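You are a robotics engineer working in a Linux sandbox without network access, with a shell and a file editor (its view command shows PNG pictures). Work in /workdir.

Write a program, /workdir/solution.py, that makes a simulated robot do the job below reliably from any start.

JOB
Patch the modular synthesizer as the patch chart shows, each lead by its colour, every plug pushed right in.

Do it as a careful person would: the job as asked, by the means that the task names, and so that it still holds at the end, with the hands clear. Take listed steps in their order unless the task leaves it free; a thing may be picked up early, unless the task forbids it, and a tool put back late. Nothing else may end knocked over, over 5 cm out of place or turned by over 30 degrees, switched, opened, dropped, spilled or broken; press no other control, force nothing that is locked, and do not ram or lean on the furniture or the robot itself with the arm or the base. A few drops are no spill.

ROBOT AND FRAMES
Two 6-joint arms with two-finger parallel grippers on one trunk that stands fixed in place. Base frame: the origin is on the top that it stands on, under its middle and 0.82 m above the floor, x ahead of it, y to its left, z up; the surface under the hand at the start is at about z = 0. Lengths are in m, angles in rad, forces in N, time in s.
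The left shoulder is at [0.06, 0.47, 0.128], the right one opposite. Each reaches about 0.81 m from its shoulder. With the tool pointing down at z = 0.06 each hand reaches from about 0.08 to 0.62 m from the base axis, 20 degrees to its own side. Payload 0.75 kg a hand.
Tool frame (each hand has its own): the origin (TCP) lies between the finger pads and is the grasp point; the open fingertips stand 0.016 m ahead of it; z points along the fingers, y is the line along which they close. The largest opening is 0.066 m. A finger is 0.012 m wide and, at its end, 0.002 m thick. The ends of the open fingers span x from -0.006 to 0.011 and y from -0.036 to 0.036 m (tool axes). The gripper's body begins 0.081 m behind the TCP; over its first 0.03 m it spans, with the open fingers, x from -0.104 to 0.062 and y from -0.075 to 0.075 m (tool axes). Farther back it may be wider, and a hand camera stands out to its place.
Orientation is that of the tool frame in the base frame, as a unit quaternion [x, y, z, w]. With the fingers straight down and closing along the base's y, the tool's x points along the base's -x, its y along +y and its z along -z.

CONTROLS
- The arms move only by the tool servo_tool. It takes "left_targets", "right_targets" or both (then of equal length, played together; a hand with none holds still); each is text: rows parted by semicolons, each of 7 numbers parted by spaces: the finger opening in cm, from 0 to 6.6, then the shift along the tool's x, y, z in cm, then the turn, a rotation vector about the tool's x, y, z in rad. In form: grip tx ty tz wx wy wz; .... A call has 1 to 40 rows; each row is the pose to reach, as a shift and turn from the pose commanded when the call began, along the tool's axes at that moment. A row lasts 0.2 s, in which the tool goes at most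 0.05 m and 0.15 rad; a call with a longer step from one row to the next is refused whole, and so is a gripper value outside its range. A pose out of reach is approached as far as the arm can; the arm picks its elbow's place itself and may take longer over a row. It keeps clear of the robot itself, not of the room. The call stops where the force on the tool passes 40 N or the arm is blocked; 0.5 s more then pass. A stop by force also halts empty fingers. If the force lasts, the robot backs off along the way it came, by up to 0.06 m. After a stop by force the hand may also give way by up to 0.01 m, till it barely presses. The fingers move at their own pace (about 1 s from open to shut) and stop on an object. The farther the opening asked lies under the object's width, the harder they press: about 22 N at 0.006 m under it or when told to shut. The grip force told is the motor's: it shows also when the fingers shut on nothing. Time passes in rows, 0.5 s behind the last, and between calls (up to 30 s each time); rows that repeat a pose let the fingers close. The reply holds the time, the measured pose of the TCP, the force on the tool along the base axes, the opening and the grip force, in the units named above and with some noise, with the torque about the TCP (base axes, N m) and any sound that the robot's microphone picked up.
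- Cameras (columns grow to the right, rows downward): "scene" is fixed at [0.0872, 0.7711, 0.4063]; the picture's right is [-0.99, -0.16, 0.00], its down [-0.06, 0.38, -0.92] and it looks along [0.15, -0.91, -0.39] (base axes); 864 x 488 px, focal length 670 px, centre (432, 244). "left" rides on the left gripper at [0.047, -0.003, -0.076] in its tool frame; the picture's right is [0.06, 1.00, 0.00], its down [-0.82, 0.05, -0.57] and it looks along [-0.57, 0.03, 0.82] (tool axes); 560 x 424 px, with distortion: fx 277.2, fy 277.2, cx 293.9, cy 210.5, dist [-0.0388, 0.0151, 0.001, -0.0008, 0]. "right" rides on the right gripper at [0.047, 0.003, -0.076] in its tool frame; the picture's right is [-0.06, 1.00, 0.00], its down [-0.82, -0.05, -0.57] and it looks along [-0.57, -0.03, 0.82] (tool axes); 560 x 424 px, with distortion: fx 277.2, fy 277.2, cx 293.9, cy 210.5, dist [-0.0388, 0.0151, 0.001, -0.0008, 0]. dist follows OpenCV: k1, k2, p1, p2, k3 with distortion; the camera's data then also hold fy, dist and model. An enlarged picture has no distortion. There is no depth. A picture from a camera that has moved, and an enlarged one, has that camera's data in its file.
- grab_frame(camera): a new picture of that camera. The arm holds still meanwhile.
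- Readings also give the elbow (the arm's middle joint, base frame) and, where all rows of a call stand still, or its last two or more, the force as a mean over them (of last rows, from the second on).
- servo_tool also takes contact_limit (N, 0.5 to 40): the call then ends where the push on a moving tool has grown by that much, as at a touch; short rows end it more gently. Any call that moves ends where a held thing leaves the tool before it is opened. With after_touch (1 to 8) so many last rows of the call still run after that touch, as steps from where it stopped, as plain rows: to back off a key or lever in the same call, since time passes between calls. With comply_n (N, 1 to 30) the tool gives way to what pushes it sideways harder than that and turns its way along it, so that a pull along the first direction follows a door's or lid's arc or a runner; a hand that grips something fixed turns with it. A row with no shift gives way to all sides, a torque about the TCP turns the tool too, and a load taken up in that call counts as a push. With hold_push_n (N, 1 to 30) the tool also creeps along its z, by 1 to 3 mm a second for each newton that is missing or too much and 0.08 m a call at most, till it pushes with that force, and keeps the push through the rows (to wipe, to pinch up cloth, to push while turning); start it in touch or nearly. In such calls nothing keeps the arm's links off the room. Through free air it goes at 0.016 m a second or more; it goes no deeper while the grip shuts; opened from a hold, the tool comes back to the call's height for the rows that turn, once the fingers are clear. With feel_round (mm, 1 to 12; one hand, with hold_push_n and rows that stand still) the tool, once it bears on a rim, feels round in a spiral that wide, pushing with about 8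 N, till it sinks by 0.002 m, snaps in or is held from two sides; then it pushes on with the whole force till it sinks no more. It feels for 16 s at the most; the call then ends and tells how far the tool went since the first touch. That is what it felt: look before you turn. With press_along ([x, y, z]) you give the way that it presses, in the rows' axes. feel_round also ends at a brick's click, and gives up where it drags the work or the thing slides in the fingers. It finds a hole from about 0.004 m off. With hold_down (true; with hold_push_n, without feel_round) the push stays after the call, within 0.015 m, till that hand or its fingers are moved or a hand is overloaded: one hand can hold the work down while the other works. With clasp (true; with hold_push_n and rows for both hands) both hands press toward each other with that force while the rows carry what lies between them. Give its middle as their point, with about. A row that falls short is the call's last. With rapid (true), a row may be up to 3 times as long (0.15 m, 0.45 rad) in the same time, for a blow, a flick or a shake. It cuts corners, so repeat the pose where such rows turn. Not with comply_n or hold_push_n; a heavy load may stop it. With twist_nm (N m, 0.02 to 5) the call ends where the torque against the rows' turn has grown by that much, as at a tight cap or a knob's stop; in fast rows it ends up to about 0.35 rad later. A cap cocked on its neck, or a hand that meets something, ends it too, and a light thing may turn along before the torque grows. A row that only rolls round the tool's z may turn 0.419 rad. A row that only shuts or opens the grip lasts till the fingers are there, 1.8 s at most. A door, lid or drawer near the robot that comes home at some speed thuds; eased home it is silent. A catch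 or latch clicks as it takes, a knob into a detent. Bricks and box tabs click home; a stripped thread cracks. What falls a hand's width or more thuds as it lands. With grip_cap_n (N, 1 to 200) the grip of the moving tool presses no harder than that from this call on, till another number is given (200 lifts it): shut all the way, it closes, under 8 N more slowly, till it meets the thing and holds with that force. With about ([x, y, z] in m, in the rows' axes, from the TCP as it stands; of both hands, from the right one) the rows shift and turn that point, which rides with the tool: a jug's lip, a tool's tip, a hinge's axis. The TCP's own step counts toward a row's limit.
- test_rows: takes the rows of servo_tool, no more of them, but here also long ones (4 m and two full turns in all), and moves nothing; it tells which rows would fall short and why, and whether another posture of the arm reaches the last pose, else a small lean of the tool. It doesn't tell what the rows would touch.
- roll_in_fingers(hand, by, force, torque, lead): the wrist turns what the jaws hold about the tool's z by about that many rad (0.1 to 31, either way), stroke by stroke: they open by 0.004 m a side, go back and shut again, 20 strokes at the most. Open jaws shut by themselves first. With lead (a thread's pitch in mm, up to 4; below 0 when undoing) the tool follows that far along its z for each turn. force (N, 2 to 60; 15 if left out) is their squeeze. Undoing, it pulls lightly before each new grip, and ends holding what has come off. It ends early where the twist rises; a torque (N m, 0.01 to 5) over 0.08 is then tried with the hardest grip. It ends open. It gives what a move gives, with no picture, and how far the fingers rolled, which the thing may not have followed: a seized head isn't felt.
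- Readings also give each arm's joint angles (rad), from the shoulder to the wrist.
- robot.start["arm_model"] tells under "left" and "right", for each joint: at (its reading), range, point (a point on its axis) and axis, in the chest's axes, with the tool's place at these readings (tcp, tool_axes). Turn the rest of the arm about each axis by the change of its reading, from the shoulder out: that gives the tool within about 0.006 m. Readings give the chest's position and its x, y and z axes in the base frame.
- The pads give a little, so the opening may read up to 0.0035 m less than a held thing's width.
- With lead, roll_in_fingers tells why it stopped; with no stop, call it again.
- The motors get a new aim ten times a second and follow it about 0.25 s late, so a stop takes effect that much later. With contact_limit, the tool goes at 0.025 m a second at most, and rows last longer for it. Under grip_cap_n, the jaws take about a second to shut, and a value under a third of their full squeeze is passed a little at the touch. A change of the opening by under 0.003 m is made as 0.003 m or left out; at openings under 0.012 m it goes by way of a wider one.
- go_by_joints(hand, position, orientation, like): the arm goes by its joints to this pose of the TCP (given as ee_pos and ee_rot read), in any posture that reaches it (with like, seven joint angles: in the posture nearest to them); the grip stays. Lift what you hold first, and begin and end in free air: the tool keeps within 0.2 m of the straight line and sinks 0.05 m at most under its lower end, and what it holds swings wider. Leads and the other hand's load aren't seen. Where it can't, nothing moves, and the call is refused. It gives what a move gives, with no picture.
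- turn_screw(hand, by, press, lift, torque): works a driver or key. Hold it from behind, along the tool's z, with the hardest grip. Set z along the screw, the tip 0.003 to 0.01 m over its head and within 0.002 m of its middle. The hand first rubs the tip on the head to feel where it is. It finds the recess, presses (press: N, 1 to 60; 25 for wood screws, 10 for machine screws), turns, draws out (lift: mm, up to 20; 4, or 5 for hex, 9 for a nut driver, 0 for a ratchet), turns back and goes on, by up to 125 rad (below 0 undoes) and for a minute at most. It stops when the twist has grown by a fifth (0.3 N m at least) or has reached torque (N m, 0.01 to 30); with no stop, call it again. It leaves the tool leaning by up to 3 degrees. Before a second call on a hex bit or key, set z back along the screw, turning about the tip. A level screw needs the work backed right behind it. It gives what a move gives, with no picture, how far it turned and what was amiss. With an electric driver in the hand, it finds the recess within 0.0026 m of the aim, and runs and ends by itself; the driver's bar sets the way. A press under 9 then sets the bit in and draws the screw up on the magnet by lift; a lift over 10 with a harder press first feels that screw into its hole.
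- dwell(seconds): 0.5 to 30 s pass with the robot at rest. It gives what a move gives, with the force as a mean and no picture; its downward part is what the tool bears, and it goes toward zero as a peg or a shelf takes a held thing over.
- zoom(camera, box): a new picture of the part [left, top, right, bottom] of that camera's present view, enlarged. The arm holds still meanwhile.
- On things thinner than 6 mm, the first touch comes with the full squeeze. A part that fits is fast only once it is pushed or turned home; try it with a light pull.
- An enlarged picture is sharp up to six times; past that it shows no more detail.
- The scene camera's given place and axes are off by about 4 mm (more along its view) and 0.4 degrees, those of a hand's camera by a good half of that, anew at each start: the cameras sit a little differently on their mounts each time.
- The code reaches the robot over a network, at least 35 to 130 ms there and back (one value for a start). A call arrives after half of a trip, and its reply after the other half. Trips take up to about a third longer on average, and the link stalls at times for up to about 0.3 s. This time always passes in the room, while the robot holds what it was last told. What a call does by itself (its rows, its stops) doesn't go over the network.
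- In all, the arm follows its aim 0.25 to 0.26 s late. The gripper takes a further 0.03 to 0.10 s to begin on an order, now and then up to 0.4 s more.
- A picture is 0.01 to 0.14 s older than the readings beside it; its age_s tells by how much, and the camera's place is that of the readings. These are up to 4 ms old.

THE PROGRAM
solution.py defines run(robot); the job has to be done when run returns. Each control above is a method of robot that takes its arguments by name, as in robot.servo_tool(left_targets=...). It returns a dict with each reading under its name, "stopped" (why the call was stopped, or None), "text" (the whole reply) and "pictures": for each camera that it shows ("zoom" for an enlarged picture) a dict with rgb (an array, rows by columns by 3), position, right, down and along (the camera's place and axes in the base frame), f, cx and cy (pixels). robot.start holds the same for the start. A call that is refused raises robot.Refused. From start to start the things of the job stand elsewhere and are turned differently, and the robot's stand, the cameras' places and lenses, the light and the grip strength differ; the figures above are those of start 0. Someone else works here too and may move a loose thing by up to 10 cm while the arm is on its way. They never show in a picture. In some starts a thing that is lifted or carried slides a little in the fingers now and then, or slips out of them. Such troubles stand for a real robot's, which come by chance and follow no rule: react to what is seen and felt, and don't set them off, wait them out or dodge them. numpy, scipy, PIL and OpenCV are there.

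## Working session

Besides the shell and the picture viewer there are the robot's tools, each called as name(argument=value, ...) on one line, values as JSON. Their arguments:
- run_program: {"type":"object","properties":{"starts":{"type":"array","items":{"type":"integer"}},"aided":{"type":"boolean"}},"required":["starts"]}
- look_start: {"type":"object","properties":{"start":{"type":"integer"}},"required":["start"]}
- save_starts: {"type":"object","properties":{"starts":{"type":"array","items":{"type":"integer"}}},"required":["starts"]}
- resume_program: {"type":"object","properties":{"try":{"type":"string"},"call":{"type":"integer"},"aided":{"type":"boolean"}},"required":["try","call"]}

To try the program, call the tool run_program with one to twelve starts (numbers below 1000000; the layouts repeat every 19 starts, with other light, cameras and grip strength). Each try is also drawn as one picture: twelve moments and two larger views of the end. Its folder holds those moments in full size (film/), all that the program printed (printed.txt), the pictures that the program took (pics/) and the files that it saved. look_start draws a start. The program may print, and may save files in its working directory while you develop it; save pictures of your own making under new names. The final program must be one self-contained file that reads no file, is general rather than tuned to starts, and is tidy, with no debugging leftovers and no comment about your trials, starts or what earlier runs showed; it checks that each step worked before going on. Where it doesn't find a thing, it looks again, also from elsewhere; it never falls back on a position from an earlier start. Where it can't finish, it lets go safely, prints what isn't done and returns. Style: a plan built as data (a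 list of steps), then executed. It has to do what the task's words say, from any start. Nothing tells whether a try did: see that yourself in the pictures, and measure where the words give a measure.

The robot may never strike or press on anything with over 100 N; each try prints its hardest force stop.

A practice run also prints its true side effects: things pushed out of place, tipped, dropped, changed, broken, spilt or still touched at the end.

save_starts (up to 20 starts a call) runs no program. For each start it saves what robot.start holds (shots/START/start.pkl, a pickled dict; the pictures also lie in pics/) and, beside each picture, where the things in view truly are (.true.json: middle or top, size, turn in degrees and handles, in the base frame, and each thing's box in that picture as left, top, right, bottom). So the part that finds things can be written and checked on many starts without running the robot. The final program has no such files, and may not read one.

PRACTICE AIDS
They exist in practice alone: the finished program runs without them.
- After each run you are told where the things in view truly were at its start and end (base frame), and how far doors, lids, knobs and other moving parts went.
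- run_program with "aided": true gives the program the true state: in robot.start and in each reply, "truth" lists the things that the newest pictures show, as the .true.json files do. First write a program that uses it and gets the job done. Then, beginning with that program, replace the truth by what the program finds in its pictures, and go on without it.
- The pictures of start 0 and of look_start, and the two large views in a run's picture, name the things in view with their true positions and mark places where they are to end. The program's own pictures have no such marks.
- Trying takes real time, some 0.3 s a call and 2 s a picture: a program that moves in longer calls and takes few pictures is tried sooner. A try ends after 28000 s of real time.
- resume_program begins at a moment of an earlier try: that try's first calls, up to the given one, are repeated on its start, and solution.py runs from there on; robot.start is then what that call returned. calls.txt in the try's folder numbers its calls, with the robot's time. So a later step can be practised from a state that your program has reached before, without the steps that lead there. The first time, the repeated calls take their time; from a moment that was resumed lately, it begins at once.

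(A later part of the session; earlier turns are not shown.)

```bash
cd /workdir; cat src/f_room.py
```

```text
# ---------------------------------------------------------------- holds

# A hold is a plug's pose in the tool frame.  The plug lies across the middle of the pads.
PAD, FINGERTIP = np.array([0.0033, 0.0, 0.0115]), np.array([0.0037, 0.0, 0.016])
ON_PIN, ON_BARREL, ON_REAR = -0.0085, 0.013, 0.018
UPRIGHT = 0.44
AJAR, WIDE = 0.024, 0.066
Grasp = collections.namedtuple("Grasp", "cost hand plug hold pose opening")


def hold_at(slant, behind):
    """The plug slanted from the fingers' way towards the camera, gripped so far behind its shoulder."""
    axis = spin(Y, slant) @ UP
    return PAD + axis * np.asarray(behind)[..., None], axis


def slant_and_behind(hold):
    return np.arctan2(hold[1][0], hold[1][2]), (hold[0] - PAD) @ hold[1]


def is_upright(hold):
    """Whether a plug held so can be pushed home."""
    slant, behind = slant_and_behind(hold)
    return 0.15 < slant < 0.88 and 0.0075 < behind < 0.022


def next_holds(hold):
    """The holds in which the other hand may take a plug, with their costs."""
    if slant_and_behind(hold)[1] < 0.0:
        return [(hold_at(UPRIGHT, ON_BARREL), 0.0), (hold_at(0.6, ON_BARREL), 0.8), (hold_at(UPRIGHT, ON_REAR), 0.8)]
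    return [(hold_at(slant, ON_PIN), cost) for slant, cost in ((np.pi / 2, 0.3), (-np.pi / 2, 0.0), (-2.1, 0.1))]


def frame_of(axis, aside):
    y = unit(aside - dot(aside, axis)[..., None] * axis)
    return np.stack([np.cross(y, axis), y, axis], -1)


def grasp_pose(plug, hold, roll):
    """The tool's pose that holds a plug so; at rolls of 0 and pi the fingers close level."""
    rot = frame_of(plug[1], np.cross(UP, plug[1]) + 1e-6 * Y) @ spin(UP, roll) @ undo(frame_of(hold[1], Y))
    return plug[0] - apply(rot, hold[0]), rot


def aim(plug, hold, rot, slack=0.0):
    """The pose nearest to the axes `rot` that holds a plug so, to within an angle of `slack`."""
    for _ in range(2):
        error = np.cross(rot @ hold[1], plug[1])
        rot = turn(unit(error) * beyond(norm(error), slack)) @ rot
    behind = slant_and_behind(hold)[1]
    return plug[0] - plug[1] * behind - rot @ (hold[0] - hold[1] * behind), rot


def backed(pose, way):
    return pose[0] - way * pose[1][..., 2], pose[1]


def raised(pose, heights):
    return pose[0] + np.asarray(heights)[..., None] * UP, pose[1]


def along_plug(plug, backs=(0.001, 0.006, 0.012, 0.018, 0.023, 0.03)):
    return plug[0] - np.array(backs)[:, None] * plug[1]


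# ---------------------------------------------------------------- planning

def cheapest(costs, extra, tries=150):
    """The index with the least cost plus extra cost, and that sum.

    The extra cost is slow to reckon; `extra` is told the bound from which on it no longer matters.
    """
    best, least = None, np.inf
    for i in np.argsort(np.nan_to_num(costs, nan=np.inf))[:tries]:
        if not costs[i] < least:
            break
        total = costs[i] + extra(i, least - costs[i])
        if total < least:
            best, least = i, total
    return best, least


def unless(condition):
    return np.where(condition, 0.0, np.inf)


def strain(hand, q):
    """The cost of a posture: near to the arm's limits, twisted, or far from the present one."""
    room = hand.chain.room(q)
    return (unless(room > 0.08) + 3 * beyond(0.35, room) + 0.5 * beyond(np.abs(q[..., 3]), 1.5)
            + 0.06 * np.abs(q - hand.joints()).sum(-1))


def hand_gap(hand, q, opening, other):
    """How far a hand stays from the other one, given as its posture and opening."""
    pose, other_pose = hand.chain.true_pose(q), hand.other.chain.true_pose(other[0])
    arm, other_arm = hand.chain.forearm(q), hand.other.chain.forearm(other[0])
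    return np.min([gripper(opening).gap(pose, gripper(other[1]), other_pose),
                   gripper(opening).distance(into(pose, other_arm)).min(-1) - 0.045,
                   gripper(other[1]).distance(into(other_pose, arm)).min(-1) - 0.045,
                   norm(arm[..., None, :] - other_arm).min((-1, -2)) - 0.09], 0)


def brush(pose, opening, cords, margin):
    """How near a hand comes to cords: 0 beyond the margin, 1 at a finger's touch, 3 where it may hook one."""
    points = into(pose, cords)
    nearness = beyond(1.0, gripper(opening).distance(points) / margin) ** 2
    return np.max(nearness * np.where(points[..., 2] < -0.06, 3.0, 1.0), axis=-1, initial=0.0)


def nuisance(points, places):
    """How far points of cords reach into the room that a hand needs to set plugs at these places."""
    needed = np.interp(points[..., 2], (0.09, 0.125, 0.16), (0.028, 0.05, 0.1))
    return np.maximum(beyond(needed, norm(points[..., None, :2] - places[:, :2]).min(-1)), beyond(points[..., 2], 0.125))


def looking(along=-UP, unlike=(), apart=0.5):
    """The cost of lines of sight that are to run about `along`, and `apart` from those in the list `unlike`."""
    return lambda sights: 2 * (1 - sights @ along) + sum(
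        5 * beyond(apart, np.arccos(np.minimum(np.abs(sights @ sight), 1))) for sight in unlike)


class Room:
    """What the hands keep clear of: the mat, boxes, balls (place and radius) and cords.

    `far_end` is the other plug of the lead in hand, and `tethered` tells whether that is in a jack.
    """
    TRUNK = np.array([[0, 0, z, 0.07] for z in np.arange(0, 0.6, 0.04)])

    def __init__(self):
        self.rng = np.random.default_rng(0)
        self.boxes, self.balls = Body([box((0.1, 0.6), (-0.3, 0.2), (0, 0.07))]), self.TRUNK
        self.cords, self.far_end, self.tethered = np.zeros((0, 3)), None, False

    def furnish(self, panel, chart=None, jacks=(), cords=()):
        """Set up the synthesizer, the chart's corners, plugs in these jacks, and cords."""
        case = panel.world(box(HALF_CASE[0] * np.array([-1, 1]), HALF_CASE[1] * np.array([-1, 1]), (-PANEL_Z, 0)))
        self.boxes = Body([case] + ([] if chart is None else [chart]))
        plugs = [np.r_[panel.jack(jack) + z * UP, 0.0055] for jack in jacks for z in np.arange(0.004, 0.04, 0.007)]
        self.balls = np.vstack([self.TRUNK, np.c_[case, np.zeros(8)], np.c_[panel.world(KNOBS), np.full(6, 0.009)], *plugs])
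        self.cords = np.vstack([np.zeros((0, 3)), *cords])

    def cords_for(self, hand):
        """The cords at rest, and that of a plug in the other hand."""
        other = hand.other
        if other.hold is None:
            return self.cords
        return np.vstack([self.cords, arch(to_world(other.pose(), other.hold), self.far_end)[6:]])

    def stretch(self, plug):
        """How far a plug has drawn its cord out from a jack; it is taut at about 0.24."""
        return self.tethered * norm(top_of(plug, 0.03) - top_of(self.far_end, 0.03))

    def free_space(self, points):
        """How far points are from the boxes and balls."""
        return np.minimum(self.boxes.distance(points), (norm(points[..., None, :] - self.balls[:, :3]) - self.balls[:, 3]).min(-1))

    def gap(self, hand, q, opening, floor=MAT_Z):
        """How far a hand stays from everything hard."""
        pose, body = hand.chain.true_pose(q), gripper(opening)
        points = out_of(pose, body.points)
        return np.min([points[..., 2].min(-1) - floor, self.boxes.distance(points).min(-1),
                       self.boxes.distance(hand.chain.forearm(q)).min(-1) - 0.045,
                       (body.distance(into(pose, self.balls[:, :3])) - self.balls[:, 3]).min(-1)], 0)

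    def hidden(self, view, points, cords):
        """The share of some points that a view doesn't show."""
        rays = unit(view.place - points)
        seen = in_sight(view, points) & ~self.boxes.blocks(points + 0.004 * rays, view.place)
        balls = np.vstack([self.balls, np.c_[cords, np.full(len(cords), 0.003)]])
        ahead = balls[:, :3] @ rays.T - dot(points, rays)
        passes = cdist(balls[:, :3], points, "sqeuclidean") - ahead ** 2 < (balls[:, 3:] + 0.002) ** 2
        passes &= (ahead > 0.0) & (ahead < norm(view.place - points)) & (cdist(balls[:, :2], points[:, :2]) > 0.008)
        return 1 - np.mean(seen & ~passes.any(0))

    def paths(self, hand, goal):
        """Paths of postures to `goal`: direct, straight up and down at the ends, and by ways round."""
        chain, start, rng = hand.chain, hand.joints(), self.rng

        def shaft(q):
            postures = chain.true_joints(*raised(chain.true_pose(q), np.arange(0.03, 0.4, 0.03)))
            return postures[np.cumprod(chain.room(postures) > 0.02) > 0], chain.true_pose(q)[0][2]

        def way(first, vias, last):
            return [*up[:int(beyond(first, start_z) / 0.03)], *vias, *down[:int(beyond(last, goal_z) / 0.03)][::-1]]

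        (up, start_z), (down, goal_z), (middle, rot) = shaft(start), shaft(goal), chain.true_pose((start + goal) / 2)
        vias = chain.true_joints(middle + rng.normal([0, 0.1 * chain.shoulder[1], 0.05], 0.07, (60, 3)), rot)
        options = [way(z, [], z) for z in np.arange(0.06, 0.37, 0.03)]
        options += [way(rng.uniform(0.1, 0.35), [via] * int(chain.room(via) > 0.02), rng.uniform(0.1, 0.35)) for via in vias]
        return [np.vstack([np.linspace(a, b, int(np.abs((b - a) * [2, 2, 2, 1, 1, 0.9]).max() / 0.12) + 2)[1:]
                           for a, b in zip([start] + vias, vias + [goal])]) for vias in options]

    def route(self, hand, goal):
        """A clear path of postures to `goal`; None if none is found."""
        chain, start, other = hand.chain, hand.joints(), (hand.other.joints(), hand.other.opening())
        opening, ends = max(hand.opening(), round(hand.grip, 3)), chain.true_pose(np.array([start, goal]))
        paths, cords = self.paths(hand, goal), self.cords_for(hand)
        high = 0.24 if len(cords) and hand.hold is None else 0.16

        def gaps(q):
            return np.minimum(self.gap(hand, q, opening), hand_gap(hand, q, opening, other))

        def stretch(pose):
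            return 0.0 if hand.hold is None else self.stretch(to_world(pose, hand.hold)).max()

        def extra(i, bound):
            p, rot = pose = chain.true_pose(paths[i])
            steps = np.diff(np.vstack([ends[0][0], p]), axis=0)
            aside = norm(steps[:, :2]) + 0.07 * norm(np.diff(np.vstack([ends[1][:1], rot]), axis=0).reshape(-1, 9))
            cost = (150 * brush(pose, opening, cords, 0.03) @ (aside + 0.15 * np.abs(steps[:, 2]))
                    + 100 * aside @ beyond(high, p[:, 2]) + 100 * beyond(stretch(pose), 0.19))
            if cost > bound or stretch(pose) > max(0.225, stretch(ends) + 0.004):
                return np.inf
            gap = gaps(paths[i])
            wanted = np.minimum(0.035 if hand.hold else 0.02, np.minimum(
                at_start + 0.2 * norm(p - ends[0][0]), at_goal + 0.2 * norm(p - ends[0][1]))) - 0.003
            return cost + 300 * beyond(wanted, gap).sum() + unless(np.all(gap > np.minimum(0.3 * wanted, wanted)))

        at_start, at_goal = gaps(np.array([start, goal]))
        best = cheapest(np.array([0.02 * len(path) for path in paths]), extra)[0] if at_goal >= 0 else None
        return None if best is None else paths[best]

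    def viewpoint(self, hand, points, distances, wish, other=None):
        """A posture from which a hand sees some points, and its cost; `wish` gives that of the lines of sight.

        `other` gives the postures that the other hand will take meanwhile, and its opening.
        """
        n, rng, cords = 6000, self.rng, self.cords_for(hand)
        rot = tool_axes(rng.uniform(-np.pi, np.pi, n), rng.uniform(-1.1, 1.1, n), rng.uniform(-0.7, 0.7, n))
        sights = apply(rot, unit(rng.uniform([-0.7, -0.05, 1], [-0.1, 0.05, 1], (n, 3))))
        ranges = rng.uniform(*distances, n)
        p = points.mean(0) - sights * ranges[:, None] - rot @ hand.mount[0]
        q = hand.chain.true_joints(p, rot)
        costs = strain(hand, q) + wish(sights) + 4 * (ranges - distances[0])
        busy = hand.other.hold is not None
        postures, width = other or (np.array([hand.other.joints() if busy else hand.other.parked]), hand.other.opening())

        def extra(i, bound):
            near = brush(raised((p[i], rot[i]), (0.0, 0.04)), WIDE, cords, 0.05).max()
            cost = 8 * near + 8 * self.hidden(hand.imagine(q[i], WIDE, (postures[0], width)), points, cords)
            return cost + unless(cost < bound and near < 0.8 and self.gap(hand, q[i], WIDE) > 0.03
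                                 and hand_gap(hand.other, postures, width, (q[i], WIDE)).min() > 0.03)

        best, cost = cheapest(costs, extra, 400)
        return (None, np.inf) if best is None else (q[best], cost)

    def plan_setting(self, hand, hold, place, toward):
        """The pose at which a hand has a plug home at `place`, with its cord going off `toward` a point."""
        p, rot = grasp_pose((place, -UP), hold, np.arange(72) * np.pi / 36)
        q, above = hand.chain.true_joints(p, rot), hand.chain.true_joints(p + 0.07 * UP, rot)
        out = hand.chain.true_joints(*backed((p, rot), 0.05))
        costs = (np.max([strain(hand, posture) for posture in (q, above, out)], 0)
                 + 0.4 * unit(rot[:, :2, 0]) @ unit((toward - place)[:2]) + 0.4)

        def extra(i, _):
            gap = self.gap(hand, np.array([q[i], out[i], (q[i] + above[i]) / 2]), 0.019).min()
            view = hand.imagine(hand.chain.true_joints(p[i] + 0.02 * UP, rot[i]), 0.009, (hand.other.parked, WIDE))
            hidden = self.hidden(view, along_plug((place, -UP), np.linspace(0, 0.035, 8)), self.cords)
            near = brush(raised((p[i], rot[i]), np.arange(0, 0.13, 0.02)), 0.012, self.cords, 0.015).sum()
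            return unless(gap > 0.0005) + 150 * beyond(0.006, gap) + 0.35 * near + 2 * hidden

        best, cost = cheapest(costs, extra)
        return (None, np.inf) if best is None else ((p[best], rot[best]), cost)

    def reaching_in(self, pose, opening, cords):
        """What it costs in cords touched to come down, go in along the fingers and shut them."""
        way = np.vstack([backed(pose, np.array([[0.0], [0.02]]))[0], raised(backed(pose, 0.04), np.arange(0, 0.1, 0.03))[0]])
        return 0.5 * brush((way, pose[1]), opening, cords, 0.012).sum() + 2 * brush(pose, 0.004, cords, 0.004)

    def plan_grasp(self, hand, plug, setting_costs):
        """How a hand best takes a loose plug, given what it costs each hand to set it; None if it can't.

        A plug taken by its pin is set by the other hand, and one taken by its barrel by the same.
        """
        holds = [(slant, behind) for slant in np.r_[UPRIGHT, 0.62, np.radians(np.r_[-90:-44:15, 60:91:15])]
                 for behind in (ON_BARREL, ON_REAR)] + [(np.radians(slant), ON_PIN) for slant in (-135, -120, -105, -90, -75, 90, 105)]
        slant, behind, roll, shallow, narrow = np.array([(*hold, *rest) for hold in holds for rest in itertools.product(
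            np.arange(24) * np.pi / 12, (0.0, 0.002), (0, 1))]).T
        opening = np.where(narrow, np.where(behind == ON_PIN, 0.009, 0.015), AJAR)
        shoulder, axis = hold_at(slant, behind)
        shoulder = shoulder + shallow[:, None] * UP
        p, rot = grasp_pose(plug, (shoulder, axis), roll)
        q, before = hand.chain.true_joints(p, rot), hand.chain.true_joints(*backed((p, rot), 0.05))
        floor = min(MAT_Z, (plug[0] + PIN * plug[1])[2], middle_of(plug)[2] - 0.004)
        lowest = (p + rot @ FINGERTIP)[:, 2] - np.abs(rot[:, 2, 0]) * 0.005 - np.abs(rot[:, 2, 1]) * (opening / 2 + 0.001)
        upright = np.abs(slant - 0.5) < 0.2
        later = np.where(behind == ON_PIN, setting_costs[hand.other.name] + 0.8, setting_costs[hand.name] + 1.3 * ~upright)
        costs = (np.maximum(strain(hand, q), strain(hand, before)) + later + 0.3 * (behind == ON_REAR)
                 + unless(rot[:, 2, 2] < -0.3) + 1.5 * (1 + rot[:, 2, 2]) + 2 * np.abs(rot[:, 2, 1]) + np.abs(np.cos(slant)) * ~upright
                 + unless(lowest > floor - 0.0035) + 400 * beyond(floor - 0.001, lowest) + 250 * shallow + 0.6 * narrow)
        cords = self.cords[norm(self.cords - top_of(plug, 0.005)) > 0.022]

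        def extra(i, _):
            gap = self.gap(hand, np.array([q[i], (q[i] + before[i]) / 2, before[i]]), opening[i], floor - 0.007).min()
            return np.inf if gap < -0.0025 else 600 * beyond(0.003, gap) + self.reaching_in((p[i], rot[i]), opening[i], cords)

        i, cost = cheapest(costs, extra, 1200)
        return None if i is None else Grasp(cost, hand, plug, (shoulder[i], axis[i]), (p[i], rot[i]), opening[i])

    def meetings(self, giver):
        """The ways in which the other hand can take the plug: hold, pose in the giver's frame, cost."""
        taker, ways, rest = giver.other, [], (np.zeros(3), np.eye(3))
        body, points = gripper(AJAR), along_plug(giver.hold)
        for hold, cost in next_holds(giver.hold):
            p, rot = grasp_pose(giver.hold, hold, np.arange(24) * np.pi / 12)
            gaps = np.min([body.gap(backed((p, rot), a), body, backed(rest, b))
                           for a, b in ((0, 0), (0.025, 0), (0, 0.025))], 0)
            for i in np.flatnonzero(gaps > 0.0015):
                before = backed((p[i], rot[i]), 0.03)
                views = [copy.copy(hand.lens) for hand in (giver, taker)]
                for view, hand, pose in zip(views, (giver, taker), (rest, before)):
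                    view.place, view.axes = hand.camera_at(*pose)
                    view.hands = [(rest, giver.opening()), (before, AJAR)]
                seen = min(np.mean(in_sight(view, outline(giver.hold, view.place)[0])) for view in views)
                alike = abs(np.prod([unit(points.mean(0) - view.place) for view in views], 0).sum())
                ways.append((hold, (p[i], rot[i]), cost + 250 * beyond(0.006, gaps[i]) + 4 * beyond(0.6, seen)
                             + 5 * beyond(alike, 0.75)))
        return ways

    def plan_meeting(self, giver, target):
        """Where the hands meet on the way to `target`: the giver's posture, and the taker's pose and hold."""
        taker, ways, n, rng = giver.other, self.meetings(giver), 400000, self.rng
        if not ways:
            return None
        way, far = rng.integers(len(ways), size=n), top_of(self.far_end, 0.03)
        rot = Rotation.from_quat(rng.normal(size=(n, 4))).as_matrix()
        taker_rot = rot @ np.array([pose[1] for _, pose, _ in ways])[way]
        keep = np.maximum(rot[:, 2, 2], taker_rot[:, 2, 2]) < 0.05
        way, rot, taker_rot = way[keep], rot[keep], taker_rot[keep]
        p = rng.uniform([0.15, far[1] - 0.2, 0.12], [0.44, far[1] + 0.2, 0.3], (len(way), 3))
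        taker_p = p + apply(rot, np.array([pose[0] for _, pose, _ in ways])[way])
        q, taking = giver.chain.true_joints(p, rot), taker.chain.true_joints(taker_p, taker_rot)
        plug = to_world((p, rot), giver.hold)
        costs = (np.array([cost for _, _, cost in ways])[way] + strain(giver, q) + strain(taker, taking)
                 + 0.06 * np.abs(q - giver.joints()).sum(1) + 0.7 * (2 + rot[:, 2, 2] + taker_rot[:, 2, 2])
                 + 0.4 * (1 + dot(unit(far - top_of(plug, 0.03)), plug[1])) + 2 * norm(p - target) + 3 * norm(p - giver.pose()[0])
                 + 20 * beyond(norm(top_of(plug, 0.03) - far), 0.17) + unless(self.stretch(plug) < 0.2))
        if is_upright(ways[0][0]):
            costs += 0.6 * (1 - dot(taker_rot[:, :, 0], unit(UP - plug[1] * plug[1][:, 2:])))
        for axes, place in ((rot, p), (taker_rot, taker_p)):
            for part in (PAD, [0, 0.07, -0.085], [0, -0.07, -0.085], [-0.11, 0, -0.11]) if len(self.cords) else ():
                costs += 40 * beyond(0.04, cKDTree(self.cords).query(place + axes @ part, distance_upper_bound=0.04)[0])

        def extra(i, _):
            giving, coming = (backed(pose, np.array([[0.0], [0.06]])) for pose in ((p[i], rot[i]), (taker_p[i], taker_rot[i])))
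            after, before = giver.chain.true_joints(*giving), taker.chain.true_joints(*coming)
            if min(giver.chain.room(after).min(), taker.chain.room(before).min()) < 0.05:
                return np.inf
            if min(self.gap(giver, after, AJAR).min(), self.gap(taker, before, AJAR).min()) < 0.03:
                return np.inf
            own = arch((plug[0][i], plug[1][i]), self.far_end)[6:]
            return unless(hand_gap(giver, q[i], AJAR, (taking[i], AJAR)) > 0.0) + sum(
                5 * brush(poses, AJAR, self.cords, 0.045).max() + 0.4 * brush(poses, AJAR, own, 0.015).max() for poses in (giving, coming))

        i, _ = cheapest(costs, extra, 400)
        return None if i is None else (q[i], (taker_p[i], taker_rot[i]), ways[way[i]][0])

    def plan_laying(self, hand):
        """A posture near by at which the plug in a hand is just over a free spot; None if there is none."""
        n, rng = 6000, self.rng
        rot = tool_axes(rng.uniform(-np.pi, np.pi, n), rng.uniform(-0.9, 0.9, n))
        p = self.far_end[0] * [1, 1, 0] + rng.uniform([-0.2, -0.25, 0.02], [0.2, 0.25, 0.09], (n, 3))
        plug, q = to_world((p, rot), hand.hold), hand.chain.true_joints(p, rot)
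        costs = (strain(hand, q) + unless(np.minimum(plug[0] + PIN * plug[1], top_of(plug))[:, 2] > MAT_Z + 0.005)
                 + 20 * middle_of(plug)[:, 2] + 3 * norm(p - hand.pose()[0]) + unless(self.stretch(plug) < 0.21)
                 + 60 * beyond(0.05, self.free_space(p)) + 30 * beyond(0.06, norm(p - self.far_end[0])))

        def extra(i, _):
            clear = self.gap(hand, q[i], AJAR, -0.02) > 0.015 and self.gap(hand, q[i], AJAR) > 0.002
            return self.reaching_in((p[i], rot[i]), AJAR, self.cords) if clear else np.inf

        i, _ = cheapest(costs, extra, 600)
        return None if i is None else q[i]

    def plan_pull(self, hand, cord, pulls):
        """How a hand best takes a cord and carries it: its cost, the tool's axes and the TCP's path.

        Each of `pulls` is the index of a point of the cord, the path for that point, and a cost.
        """
        grip, others = PAD - 0.004 * UP, self.cords[norm(self.cords[:, None] - cord).min(1) > 1e-6]
        pull, slant, roll = np.array(list(itertools.product(
            range(len(pulls)), np.radians([-130, -110, -90, -70, -50, 50, 70, 90, 110, 130]), np.arange(24) * np.pi / 12))).T
        index, paths, costs = (np.array(column)[pull.astype(int)] for column in zip(*pulls))
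        _, rot = grasp_pose((cord[index], unit(cord[index + 1] - cord[index - 1])), (grip, spin(Y, slant) @ UP), roll)
        paths = paths - (rot @ grip)[:, None]
        costs = costs + 2 * (1 + rot[:, 2, 2]) + 0.7 * np.abs(np.cos(slant)) + np.max([
            strain(hand, hand.chain.true_joints(p, rot))
            for p in (backed((paths[:, 0], rot), 0.05)[0], paths[:, 0], paths[:, len(paths[0]) // 2], paths[:, -1])], 0)

        def extra(i, _):
            postures = hand.chain.true_joints(paths[i], rot[i])
            if hand.chain.room(postures).min() < 0.05 or self.gap(hand, postures, AJAR).min() < 0.002:
                return np.inf
            rest = np.vstack([others, cord[np.abs(np.arange(len(cord)) - index[i]) > 4]])
            return self.reaching_in((paths[i, 0], rot[i]), AJAR, rest) + 0.2 * brush((paths[i], rot[i]), 0.004, others, 0.012).sum()

        i, cost = cheapest(costs, extra, 300)
        return (np.inf, None, None) if i is None else (cost, rot[i], paths[i])


def swing(point, target, tops, reaches):
    """A path for a point of a cord: on an arc round the tops of its plugs, and within reach of them."""
    s, middle = np.linspace(0, 1, 13)[:, None], np.mean(tops, 0)
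    a, b = point - middle, target - middle
    ways = unit((1 - s) * unit(a) + s * unit(b) + np.sin(np.pi * s) * (0.1 + 0.4 * norm(unit(a) - unit(b))) * UP)
    path = middle + ways * ((1 - s) * norm(a) + s * norm(b))
    for top, reach in list(zip(tops, reaches)) * 3:
        path -= unit(path - top) * beyond(norm(path - top), max(reach, norm(point - top)))[:, None]
    return path
```

```bash
cd /workdir; sed -n 112,125p runs/025_start24/log.txt | cut -c1-260; echo ...; sed -n 195,225p runs/025_start24/log.txt | cut -c1-400; cat dev/wrap.py
```

```text
[366 583s] plug_in yellow (0,1)
[366 583s] pick_up yellow (0,1)
[366 583s]  grasp left None {'left': (0.3),'right': (0.9)}
[366 583s]  grasp right ((2.4),'[11.5 0.  9.3][-75.  0.]',(0.009)) {'left': (0.3),'right': (0.9)}
[374 603s]  measure [74,73] ([ 290.1,-224.8, 16.6],[-0.67,-0.4,-0.63],'d',[ 1.,1.4,-3.9],[0.98,1. ])
[374 603s]  grasp right ((3.4),'[11.8 0. 13.5][-90.  0.]',(0.024)) {'left': (0.3),'right': (0.9)}
[385 621s]  close_on ('right','[11.8 0. 13.5][-90.  0.]','w',0.0022,'at',[ 278.1,-234.2, 22.4],'z',[ 0.54,0.33,-0.77],'err',[ 3.1,-0.2,2.7])
[387 622s] hand_over right yellow (0,1)
[389 630s]  no route right
[389 630s] SAY yellow lead,jack (0,1): the right hand finds no clear way; trying again
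[389 630s] recover yellow (0,1)
[389 630s] hand_over right yellow (0,1)
[389 630s]  route right hand_over 43 brush [] stretch 0.219
[400 655s]  measure [75,76] ([236.7,-49.1,142.6],[-0.24,-0.67,-0.7 ],'d',[-0.5,2.,-2.2],[0.97,0.97])
...
[634 995s] survey
[634 995s]  route left survey 36 brush [(0,(4.6)),(1,(3.9)),(2,(1.9)),(3,(1.6)),(4,(1.4)),(5,(1.2)),(6,(1.0))] stretch 0
[646 1022s]  place_panel (True,[326.,-42.3,63.2])
[646 1022s]  trace red [114,115,116] 2 0.64 zmax 114.8 mid [446. 64. 106.]
[646 1022s]  trace yellow [114,115,116] 2 0.31 zmax 111.3 mid [295. 55. 47.]
[646 1022s]  trace blue [114,115,116] 2 0.47 zmax 132.3 mid [258. -98. 112.]
[646 1022s] tidy
[646 1022s] dress blue
[651 1034s]  cord width right 0.0018 [ 274. -108.9 131. ] [ 0.32 0.24 -0.92]
[656 1044s]  pull_cord [404.  13.  85.3]
[656 1044s] survey
[657 1047s] REPLY stopped in row 12 (right hand): the arm was blocked; the commanded pose is now the measured one ['stops so far: 1','stopped in row 12 (right hand): the arm was blocked; the commanded pose is now the measured one']
[658 1047s] SAY tidy did not work out: the right hand was stopped: stopped in row 12 (right hand): the arm was blocked; the commanded pose is now the measured one
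[658 1047s] STATE 6 call 658
[658 1047s] plug_in purple (3,1)
[658 1047s] pick_up purple (3,1)
[658 1047s]  grasp left ((1.1),'[-5.2 0. 11.5][90. 0.]',(0.024)) {'left': (0.7),'right': (0.2)}
[658 1047s]  grasp left ((1.2),'[-5.2 0. 11.5][90. 0.]',(0.024)) {'left': (0.7),'right': (0.2)}
[658 1047s]  grasp right None {'left': (0.7),'right': (0.2)}
[658 1047s]  grasp right None {'left': (0.7),'right': (0.2)}
[665 1063s]  measure [118,117] ([443.4,160.4,12.4],[ 0.06,-1.,0.02],'d',[ 0.1,-0.3,0. ],[0.92,1. ])
[665 1063s]  grasp left ((1.0),'[-5.2 0. 11.5][90. 0.]',(0.024)) {'left': (0.7),'right': (0.2)}
[675 1074s]  close_on ('left','[-5.2 0. 11.5][90. 0.]','w',0.0022,'at',[444.7,155.4,23.8],'z',[ 0.,-0.02,-1. ],'err',[ 1.,0.,-0.2])
[677 1076s] hand_over left purple (3,1)
[687 1094s]  measure [119,120] ([354.3,172.3,190.6],[-0.21,0.92,-0.34],'d',[-0.8,1.1,0.8],[0.96,0.65])
[694 1101s]  close_on ('right','[ 8.8 0. 23.3][25. 0.]','w',0.0089,'at',[356.5,150.1,199.9],'z',[ 0.16,0.83,-0.54],'err',[-1.3,0.5,-0. ])
[698 1105s] set_plug right purple (3,1)
[702 1113s] survey
[714 1137s]  place_panel (True,[333.4,-39.,109.8])
[714 1137s]  trace red [122,123,124] 2 0.46 zmax 114.0 mid [432. 42. 57.]
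[714 1137s]  trace yellow [122,123,124] 2 0.34 zmax 106.5 mid [315. 14. 82.]


import pickle, sys, time, os, traceback
np.set_printoptions(precision=3, suppress=True, linewidth=200)
_log=None; _n=[0,0]; _job=[None]; _print=say
def log(*w):
    global _log
    if _log is None: _log=open('log.txt','w')
    j=_job[0]; print((' '.join(map(str,(f"[{_n[0]} {j.link.state['t']:.0f}s]" if j else '',*w)))).replace('np.float64','').replace('array','').replace('np.','').replace('([','[').replace('])',']').replace('  ',' ').replace(' ,',',').replace(', ',','),file=_log,flush=True)
def say(*w):
    log('SAY',*w); _print(*w)
def dump(name,view,png=False):
    d={k:v for k,v in view.__dict__.items() if k not in('hand','chroma','light','tint','ground','free')}; d['handname']=view.hand.name if hasattr(view,'hand') else 'scene'
    d['rgb']=cv2.imencode('.jpg',view.rgb[:,:,::-1],[cv2.IMWRITE_JPEG_QUALITY,97,cv2.IMWRITE_JPEG_SAMPLING_FACTOR,0x111111])[1]
    pickle.dump(d,open(name+'.pkl','wb'))
def mm(x): return np.round(np.asarray(x)*1000,1)
def desc(h): return f"{mm(h[0])}{np.round(np.degrees([np.arctan2(h[1][0],h[1][2]),h[1][1]]))}"
_call=Link.call
def call(self,control,**a):
    r=_call(self,control,**a); _n[0]+=1
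    ex=[l for l in r['text'].split('\n') if not l.startswith(('t:','left_','right_','chest','left joints','right joints'))]
    if r.get('stopped') or (control=='servo_tool' and any(k in r['text'] for k in('out of reach','thud','click','sound'))): log('REPLY',r.get('stopped'),ex)
    return r
Link.call=call
_look=Hand.look
def look(self,*a):
    v=_look(self,*a); _n[1]+=1; v.n=_n[1]; dump(f'v{v.n:03d}',v); return v
Hand.look=look
def scene(job,tag):
    if not SCENE: return
    sc=View(job.scene0); u=np.clip(sc.project(job.panel.centre+[0,0,.05]),[230,130],[864-230,488-130])
    v=job.link.call('zoom',camera='scene',box=[int(x) for x in (u[0]-230,u[1]-130,u[0]+230,u[1]+130)])['pictures']['zoom']
    cv2.imwrite(f's{_n[0]:04d}_{tag}.jpg',v['rgb'][:,:,::-1])
def _mark(views,colour,fit,guess):
    for v in views: v.fit=fit; v.colour=colour; v.guess=guess; dump(f'v{v.n:03d}',v)
_measure=measure_plug
def measure_plug(views,colour,guess):
    p=_measure(views,colour,guess)
    q=None if p is None else fit_plug(views,colour,p,(.001,.001,.02),.001)[1][0]
    log('  measure',[v.n for v in views],None if p is None else (mm(p[0]),np.round(p[1],2),'d',mm(p[0]-guess[0]),np.round(q,2)))
    _mark(views,colour,p or guess,guess); return p
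_mpin=measure_pin
def measure_pin(views,colour,guess):
    p,s=_mpin(views,colour,guess); q=fit_plug(views,colour,p,(.001,.001,.02),.001,True)[1]
    log('  pin',[v.n for v in views],s,'dtip',mm(p[0]+PIN*p[1]-guess[0]-PIN*guess[1]),np.round(q[0],1),np.round(q[2],1),'shift',[None if v.shift is None else mm(v.shift[:2]) for v in views][:2])
    _mark(views,colour,p,guess); return p,s
_mseat=measure_seat
def measure_seat(views,colour,place):
    h=_mseat(views,colour,place); log('  seat',name_of(colour),[v.n for v in views],h and mm(h)); _mark(views,colour,(place+(h or 0)*UP,-UP),(place,-UP)); return h
_trace=trace_cord
def trace_cord(views,colour,*a,**k):
    c,s=_trace(views,colour,*a,**k); log('  trace',name_of(colour),[v.n for v in views],len(a),round(s,2),'zmax',mm(c[:,2].max()),'mid',mm(c[len(c)//2]).round())
    for v in views: v.cords=dict(getattr(v,'cords',{}),**{name_of(colour):c}); dump(f'v{v.n:03d}',v)
    return c,s
_search=search_plugs
def search_plugs(views,colour,near,within,*a):
    r=_search(views,colour,near,within,*a); im=[likeness(v,colour) for v in views]
    log('  search',name_of(colour),[v.n for v in views],[(mm(p[0]).round().tolist(),np.round(p[1],1).tolist(),round(float(plug_scores(views,im,middle_of(p)[None],p[1][None])[0]),2)) for p in r]); return r
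def traced(name,after=None,shot=False):
    f=getattr(Job,name)
    def g(self,*a,**k):
        if not after: log(name,*[getattr(x,'name',x) for x in a if isinstance(x,(Hand,Lead)) or (isinstance(x,tuple) and isinstance(x[0],int))])
        r=f(self,*a,**k)
        if after: log('  '+name,after(self,a,r))
        if shot: scene(self,name)
        return r
    setattr(Job,name,g)
for _m in('calibrate','read_chart','find_leads','survey','locate','press_again','lay_down','recover','plug_in','inspect','examine','pull_free','tidy'): traced(_m)
for _m in('pick_up','hand_over','set_plug','dress'): traced(_m,shot=True)
traced('close_on',lambda s,a,r:(a[0].name,desc(a[1]),'w',a[0].read('width'),'at',mm(a[0].pose()[0]),'z',np.round(a[0].pose()[1][:,2],2),'err',mm(a[0].pose()[0]-a[2][0])))
traced('sight_pin',lambda s,a,r:(a[0].name,desc(a[0].hold)))
traced('pull_cord',lambda s,a,r:mm(r))
_sg=Hand.set_grip
def sg(self,o):
    _sg(self,o)
    if o==0 and sys._getframe(1).f_code.co_name=='pull_cord': log('  cord width',self.name,self.read('width'),mm(self.pose()[0]),np.round(self.pose()[1][:,2],2))
Hand.set_grip=sg
_route=Room.route
def route(self,hand,goal):
    p=_route(self,hand,goal)
    if p is None: log('  no route',hand.name)
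    else:
        pose=hand.chain.true_pose(p); b=brush(pose,hand.opening(),self.cords_for(hand),0.03); st=0 if hand.hold is None else self.stretch(to_world(pose,hand.hold)).max()
        if b.max()>0.9 or st>.2: log('  route',hand.name,sys._getframe(2).f_code.co_name,len(p),'brush',[(i,round(x,1)) for i,x in enumerate(b) if x>.9][:8],'stretch',round(st,3))
    return p
Room.route=route
_sink=Hand.sink
def sink(self,depth,tip):
    f=lambda:(lambda a,b:mm(a+b@tip))(*self.pose()); a=f(); _sink(self,depth,tip); log('  sink',a,f())
Hand.sink=sink
_pg=Room.plan_grasp
def pg(self,hand,plug,c):
    g=_pg(self,hand,plug,c); log('  grasp',hand.name,g and (round(g.cost,1),desc(g.hold),g.opening),{k:round(v,1) for k,v in c.items()}); return g
Room.plan_grasp=pg
traced('enter',lambda s,a,r:(r,mm(s.height(*a)),a[0].read('contact_force'),'x',np.round(a[2][:,0],2)))
traced('push',lambda s,a,r:(mm(s.height(*a[:3])),a[0].read('contact_force')))
traced('place_panel',lambda s,a,r:(r,mm(s.panel.stand)))
_say0=say
def say(*w):
    e=sys.exc_info()[1]
    if e is not None and not isinstance(e,Trouble): log(traceback.format_exc())
    _say0(*w)
def save(job,k):
    link=job.link; robot=link.robot; link.robot=None; st=link.state; link.state={k:v for k,v in st.items() if k!='pictures'}
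    pickle.dump(({k:v for k,v in job.__dict__.items() if k not in('hands','link','room','leads','panel')}|{'panel':job.panel.stand,'readings':link.state},
        [{k:v for k,v in h.__dict__.items() if k not in('link','other','chain','lens')}|{'errors':h.chain.errors} for h in job.hands],
        [l.__dict__ for l in job.leads],None,_n,None),open(f'state{k:02d}.pkl','wb'))
    link.robot=robot; link.state=st; log('STATE',k,'call',_n[0])
def load(robot,f):
    d,hs,ls,pl,n,_=pickle.load(open(f,'rb'))
    class R: pass
    r=R(); r.start=d['start0']; job=Job(r); job.link.robot=robot; job.link.state=robot.start; job.__dict__.update(d); job.panel=Panel(*job.panel)
    for h,x in zip(job.hands,hs): h.chain.errors=x.pop('errors'); h.__dict__.update(x)
    job.leads=[Lead(l['colour'],*l['jacks']) for l in ls]
    for a,l in zip(job.leads,ls): a.__dict__.update(l)
    if pl is not None: job.plugged=set(pl)
    _n[:]=n; job.refurnish(); return job
def steps(job,k):
    for _ in range(ROUNDS):
        if not job.undone(): break
        for step in job.patch_steps():
            if step[0]=='plug_in':
                if k: save(job,k)
                if k>=STEPS: return
                k+=1
            execute(job,[step])
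    execute(job,[('withdraw',)]); save(job,k+1); _print('undone',[(l.name,j) for l,j in job.undone()])
def run(robot):
    try:
        if RESUME:
            job=_job[0]=load(robot,RESUME); k=int(RESUME[-6:-4])
            if 'experiment' in globals(): return experiment(job)
        else:
            job=_job[0]=Job(robot); job.start0=robot.start; job.scene0=robot.start['pictures']['scene']; k=0
            assert all(any(execute(job,[(s,)]) for _ in range(ROUNDS)) for s in ("calibrate","read_chart","find_leads"))
            log('panel',job.panel.stand,'white',[h.white for h in job.hands],'chart',job.chart[[0,2,4,6]].tolist()); log([(l.name,np.round(abs(l.colour),2),l.place,len(l.loose)) for l in job.leads]); save(job,0)
        steps(job,k)
    except Exception:
        log(traceback.format_exc()); print(traceback.format_exc()[-600:])
```

```bash
cd /workdir; grep -n "SAY" runs/025_start26/log.txt | cut -c1-220; ls runs/025_start24 | head -30; cat dev/sv.py
```

```text
150:[515 865s] SAY tidy did not work out: the right hand was stopped: stopped in row 12 (right hand): the arm was blocked; the commanded pose is now the measured one
193:[638 1079s] SAY blue lead,jack (3,0): the left hand has no plug in its fingers; trying again
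238:[761 1287s] SAY blue lead,jack (3,0): the pin doesn't find jack (3,0); trying again
323:[969 1645s] SAY purple lead,jack (4,1): the right hand was stopped: stopped in row 2 (right hand): the held thing left the tool; the commanded pose is now the measured one; trying again
374:[1117 1882s] SAY purple lead,jack (4,1): the pin doesn't find jack (4,1); trying again
calls.txt
film
film.png
log.txt
pics
printed.txt
s0098_pick_up.jpg
s0117_hand_over.jpg
s0151_set_plug.jpg
s0180_pick_up.jpg
s0200_hand_over.jpg
s0249_set_plug.jpg
s0285_dress.jpg
s0305_pick_up.jpg
s0325_hand_over.jpg
s0354_set_plug.jpg
s0387_pick_up.jpg
s0411_hand_over.jpg
s0441_set_plug.jpg
s0473_pick_up.jpg
s0495_hand_over.jpg
s0525_set_plug.jpg
s0554_pick_up.jpg
s0576_hand_over.jpg
s0595_hand_over.jpg
s0634_set_plug.jpg
s0677_pick_up.jpg
s0698_hand_over.jpg
s0749_set_plug.jpg
s0807_pick_up.jpg
exec(open('/workdir/dev/lib.py').read())
run=sys.argv[1]; cols=int(sys.argv[2]); w=int(sys.argv[3]); ims=[]
for a in sys.argv[4:]:
    if a[0]=='s':
        for f in sorted(glob.glob(f'/workdir/runs/{run}*/{a}*.jpg')):
            im=cv2.imread(f); im=(255*(im/255.)**.75).astype(np.uint8); im=cv2.resize(im,(w,im.shape[0]*w//im.shape[1]),interpolation=cv2.INTER_AREA); cv2.putText(im,os.path.basename(f)[:-4],(3,14),0,.5,(255,255,255),1); ims.append(im)
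        continue
    lo,_,hi=a.partition('-')
    for n in range(int(lo),int(hi or lo)+1):
        v=V(run,n); im=draw_plug(v,v.fit) if getattr(v,'fit',None) is not None else (255*(v.rgb[:,:,::-1]/255.)**.75).astype(np.uint8)
        im=draw_cords(v,im.copy()); im=cv2.resize(im,(w,im.shape[0]*w//im.shape[1]),interpolation=cv2.INTER_AREA); cv2.putText(im,f'{n} {v.handname}',(3,14),0,.5,(255,255,255),1); ims.append(im)
tile(ims,cols)
```

```bash
cd /workdir; sed -n 130,160p runs/025_start26/log.txt | cut -c1-300; grep -n -E "^(65[4-9]|66[0-1])\b" runs/025_start24/calls.txt | cut -c1-1500; head -5 runs/025_start24/calls.txt | cut -c1-300
```

```text
[472 786s]  measure [86,87] ([313.8,-45.5,73.6],[ 0.,-0.02,-1. ],'d',[0.5,0.3,0.4],[0.78,1. ])
[472 786s]  pin [86,87] True dtip [-0.1 0.4 -0.1] [0.8 1. ] [1. 1.] shift [[0.1,0.2],[0.1,0.2]]
[472 786s]  sight_pin ('right','[ 8.7 0.7 22.9][25. -0.]')
[473 790s]  sink [314.2 -45.8 60.4] [314.1 -47.3 51.9]
[475 792s]  push ((4.0),[-0.1,4.0,15.2]
[475 792s]  enter (True,(4.0),[-0.1,4.0,15.2],'x',[-0.58,0.69,-0.43])
[478 796s]  push ((-0.3),[-0.9,-0.1,16.2]
[481 796s]  seat yellow [88,89] -0.4
[486 800s]  seat yellow [90,91] -0.4
[487 800s] survey
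[500 831s]  place_panel (True,[ 332.2,-167., -7.1])
[500 831s]  trace red [92,93,94] 2 0.63 zmax 127.8 mid [453. -78. 116.]
[500 831s]  trace yellow [92,93,94] 2 0.17 zmax 155.0 mid [323. -95. 148.]
[504 841s]  trace yellow [92,93,94,95] 2 0.31 zmax 197.0 mid [ 320. -104. 197.]
[504 841s] tidy
[504 841s] dress yellow
[509 854s]  cord width right 0.0013 [ 318.1 -101.7 204. ] [ 0.26 0.08 -0.96]
[513 862s]  pull_cord [425.6 -75.1 81. ]
[513 862s] survey
[514 865s] REPLY stopped in row 12 (right hand): the arm was blocked; the commanded pose is now the measured one ['stops so far: 1','stopped in row 12 (right hand): the arm was blocked; the commanded pose is now the measured one']
[515 865s] SAY tidy did not work out: the right hand was stopped: stopped in row 12 (right hand): the arm was blocked; the commanded pose is now the measured one
[515 865s] STATE 4 call 515
[515 865s] plug_in blue (1,2)
[515 865s] pick_up blue (1,2)
[515 865s]  grasp left ((1.2),'[11.8 0. 11.5][-90.  0.]',(0.024)) {'left': (0.8),'right': (0.2)}
[515 865s]  grasp left ((1.2),'[11.8 0. 11.5][-90.  0.]',(0.024)) {'left': (0.8),'right': (0.2)}
[515 865s]  grasp right ((3.7),'[-5.2 0. 13.5][90. 0.]',(0.024)) {'left': (0.8),'right': (0.2)}
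[515 865s]  grasp right ((1.8),'[-5.2 0. 11.5][90. 0.]',(0.024)) {'left': (0.8),'right': (0.2)}
[525 888s]  measure [97,96] ([327.2,27.7,12. ],[-0.01,-1.,-0. ],'d',[ 0.3,-0.5,-6.1],[0.97,0.98])
[525 888s]  grasp left ((1.7),'[11.5 0.  9.3][-75.  0.]',(0.024)) {'left': (0.8),'right': (0.2)}
[536 905s]  close_on ('left','[11.5 0.  9.3][-75.  0.]','w',0.0019,'at',[326.2,17.6,25.3],'z',[-0.,-0.26,-0.97],'err',[-1.,-1.4,1.4])
654:654 1041.5 s servo_tool
655:655 1042.8 s servo_tool
656:656 1043.6 s servo_tool
657:657 1046.7 s servo_tool
658:658 1047.4 s go_by_joints
659:659 1052.5 s servo_tool
660:660 1053.3 s servo_tool
661:661 1053.4 s zoom
1 3.7 s servo_tool
2 4.5 s servo_tool
3 4.6 s grab_frame
4 7.7 s servo_tool
5 13.0 s servo_tool
```

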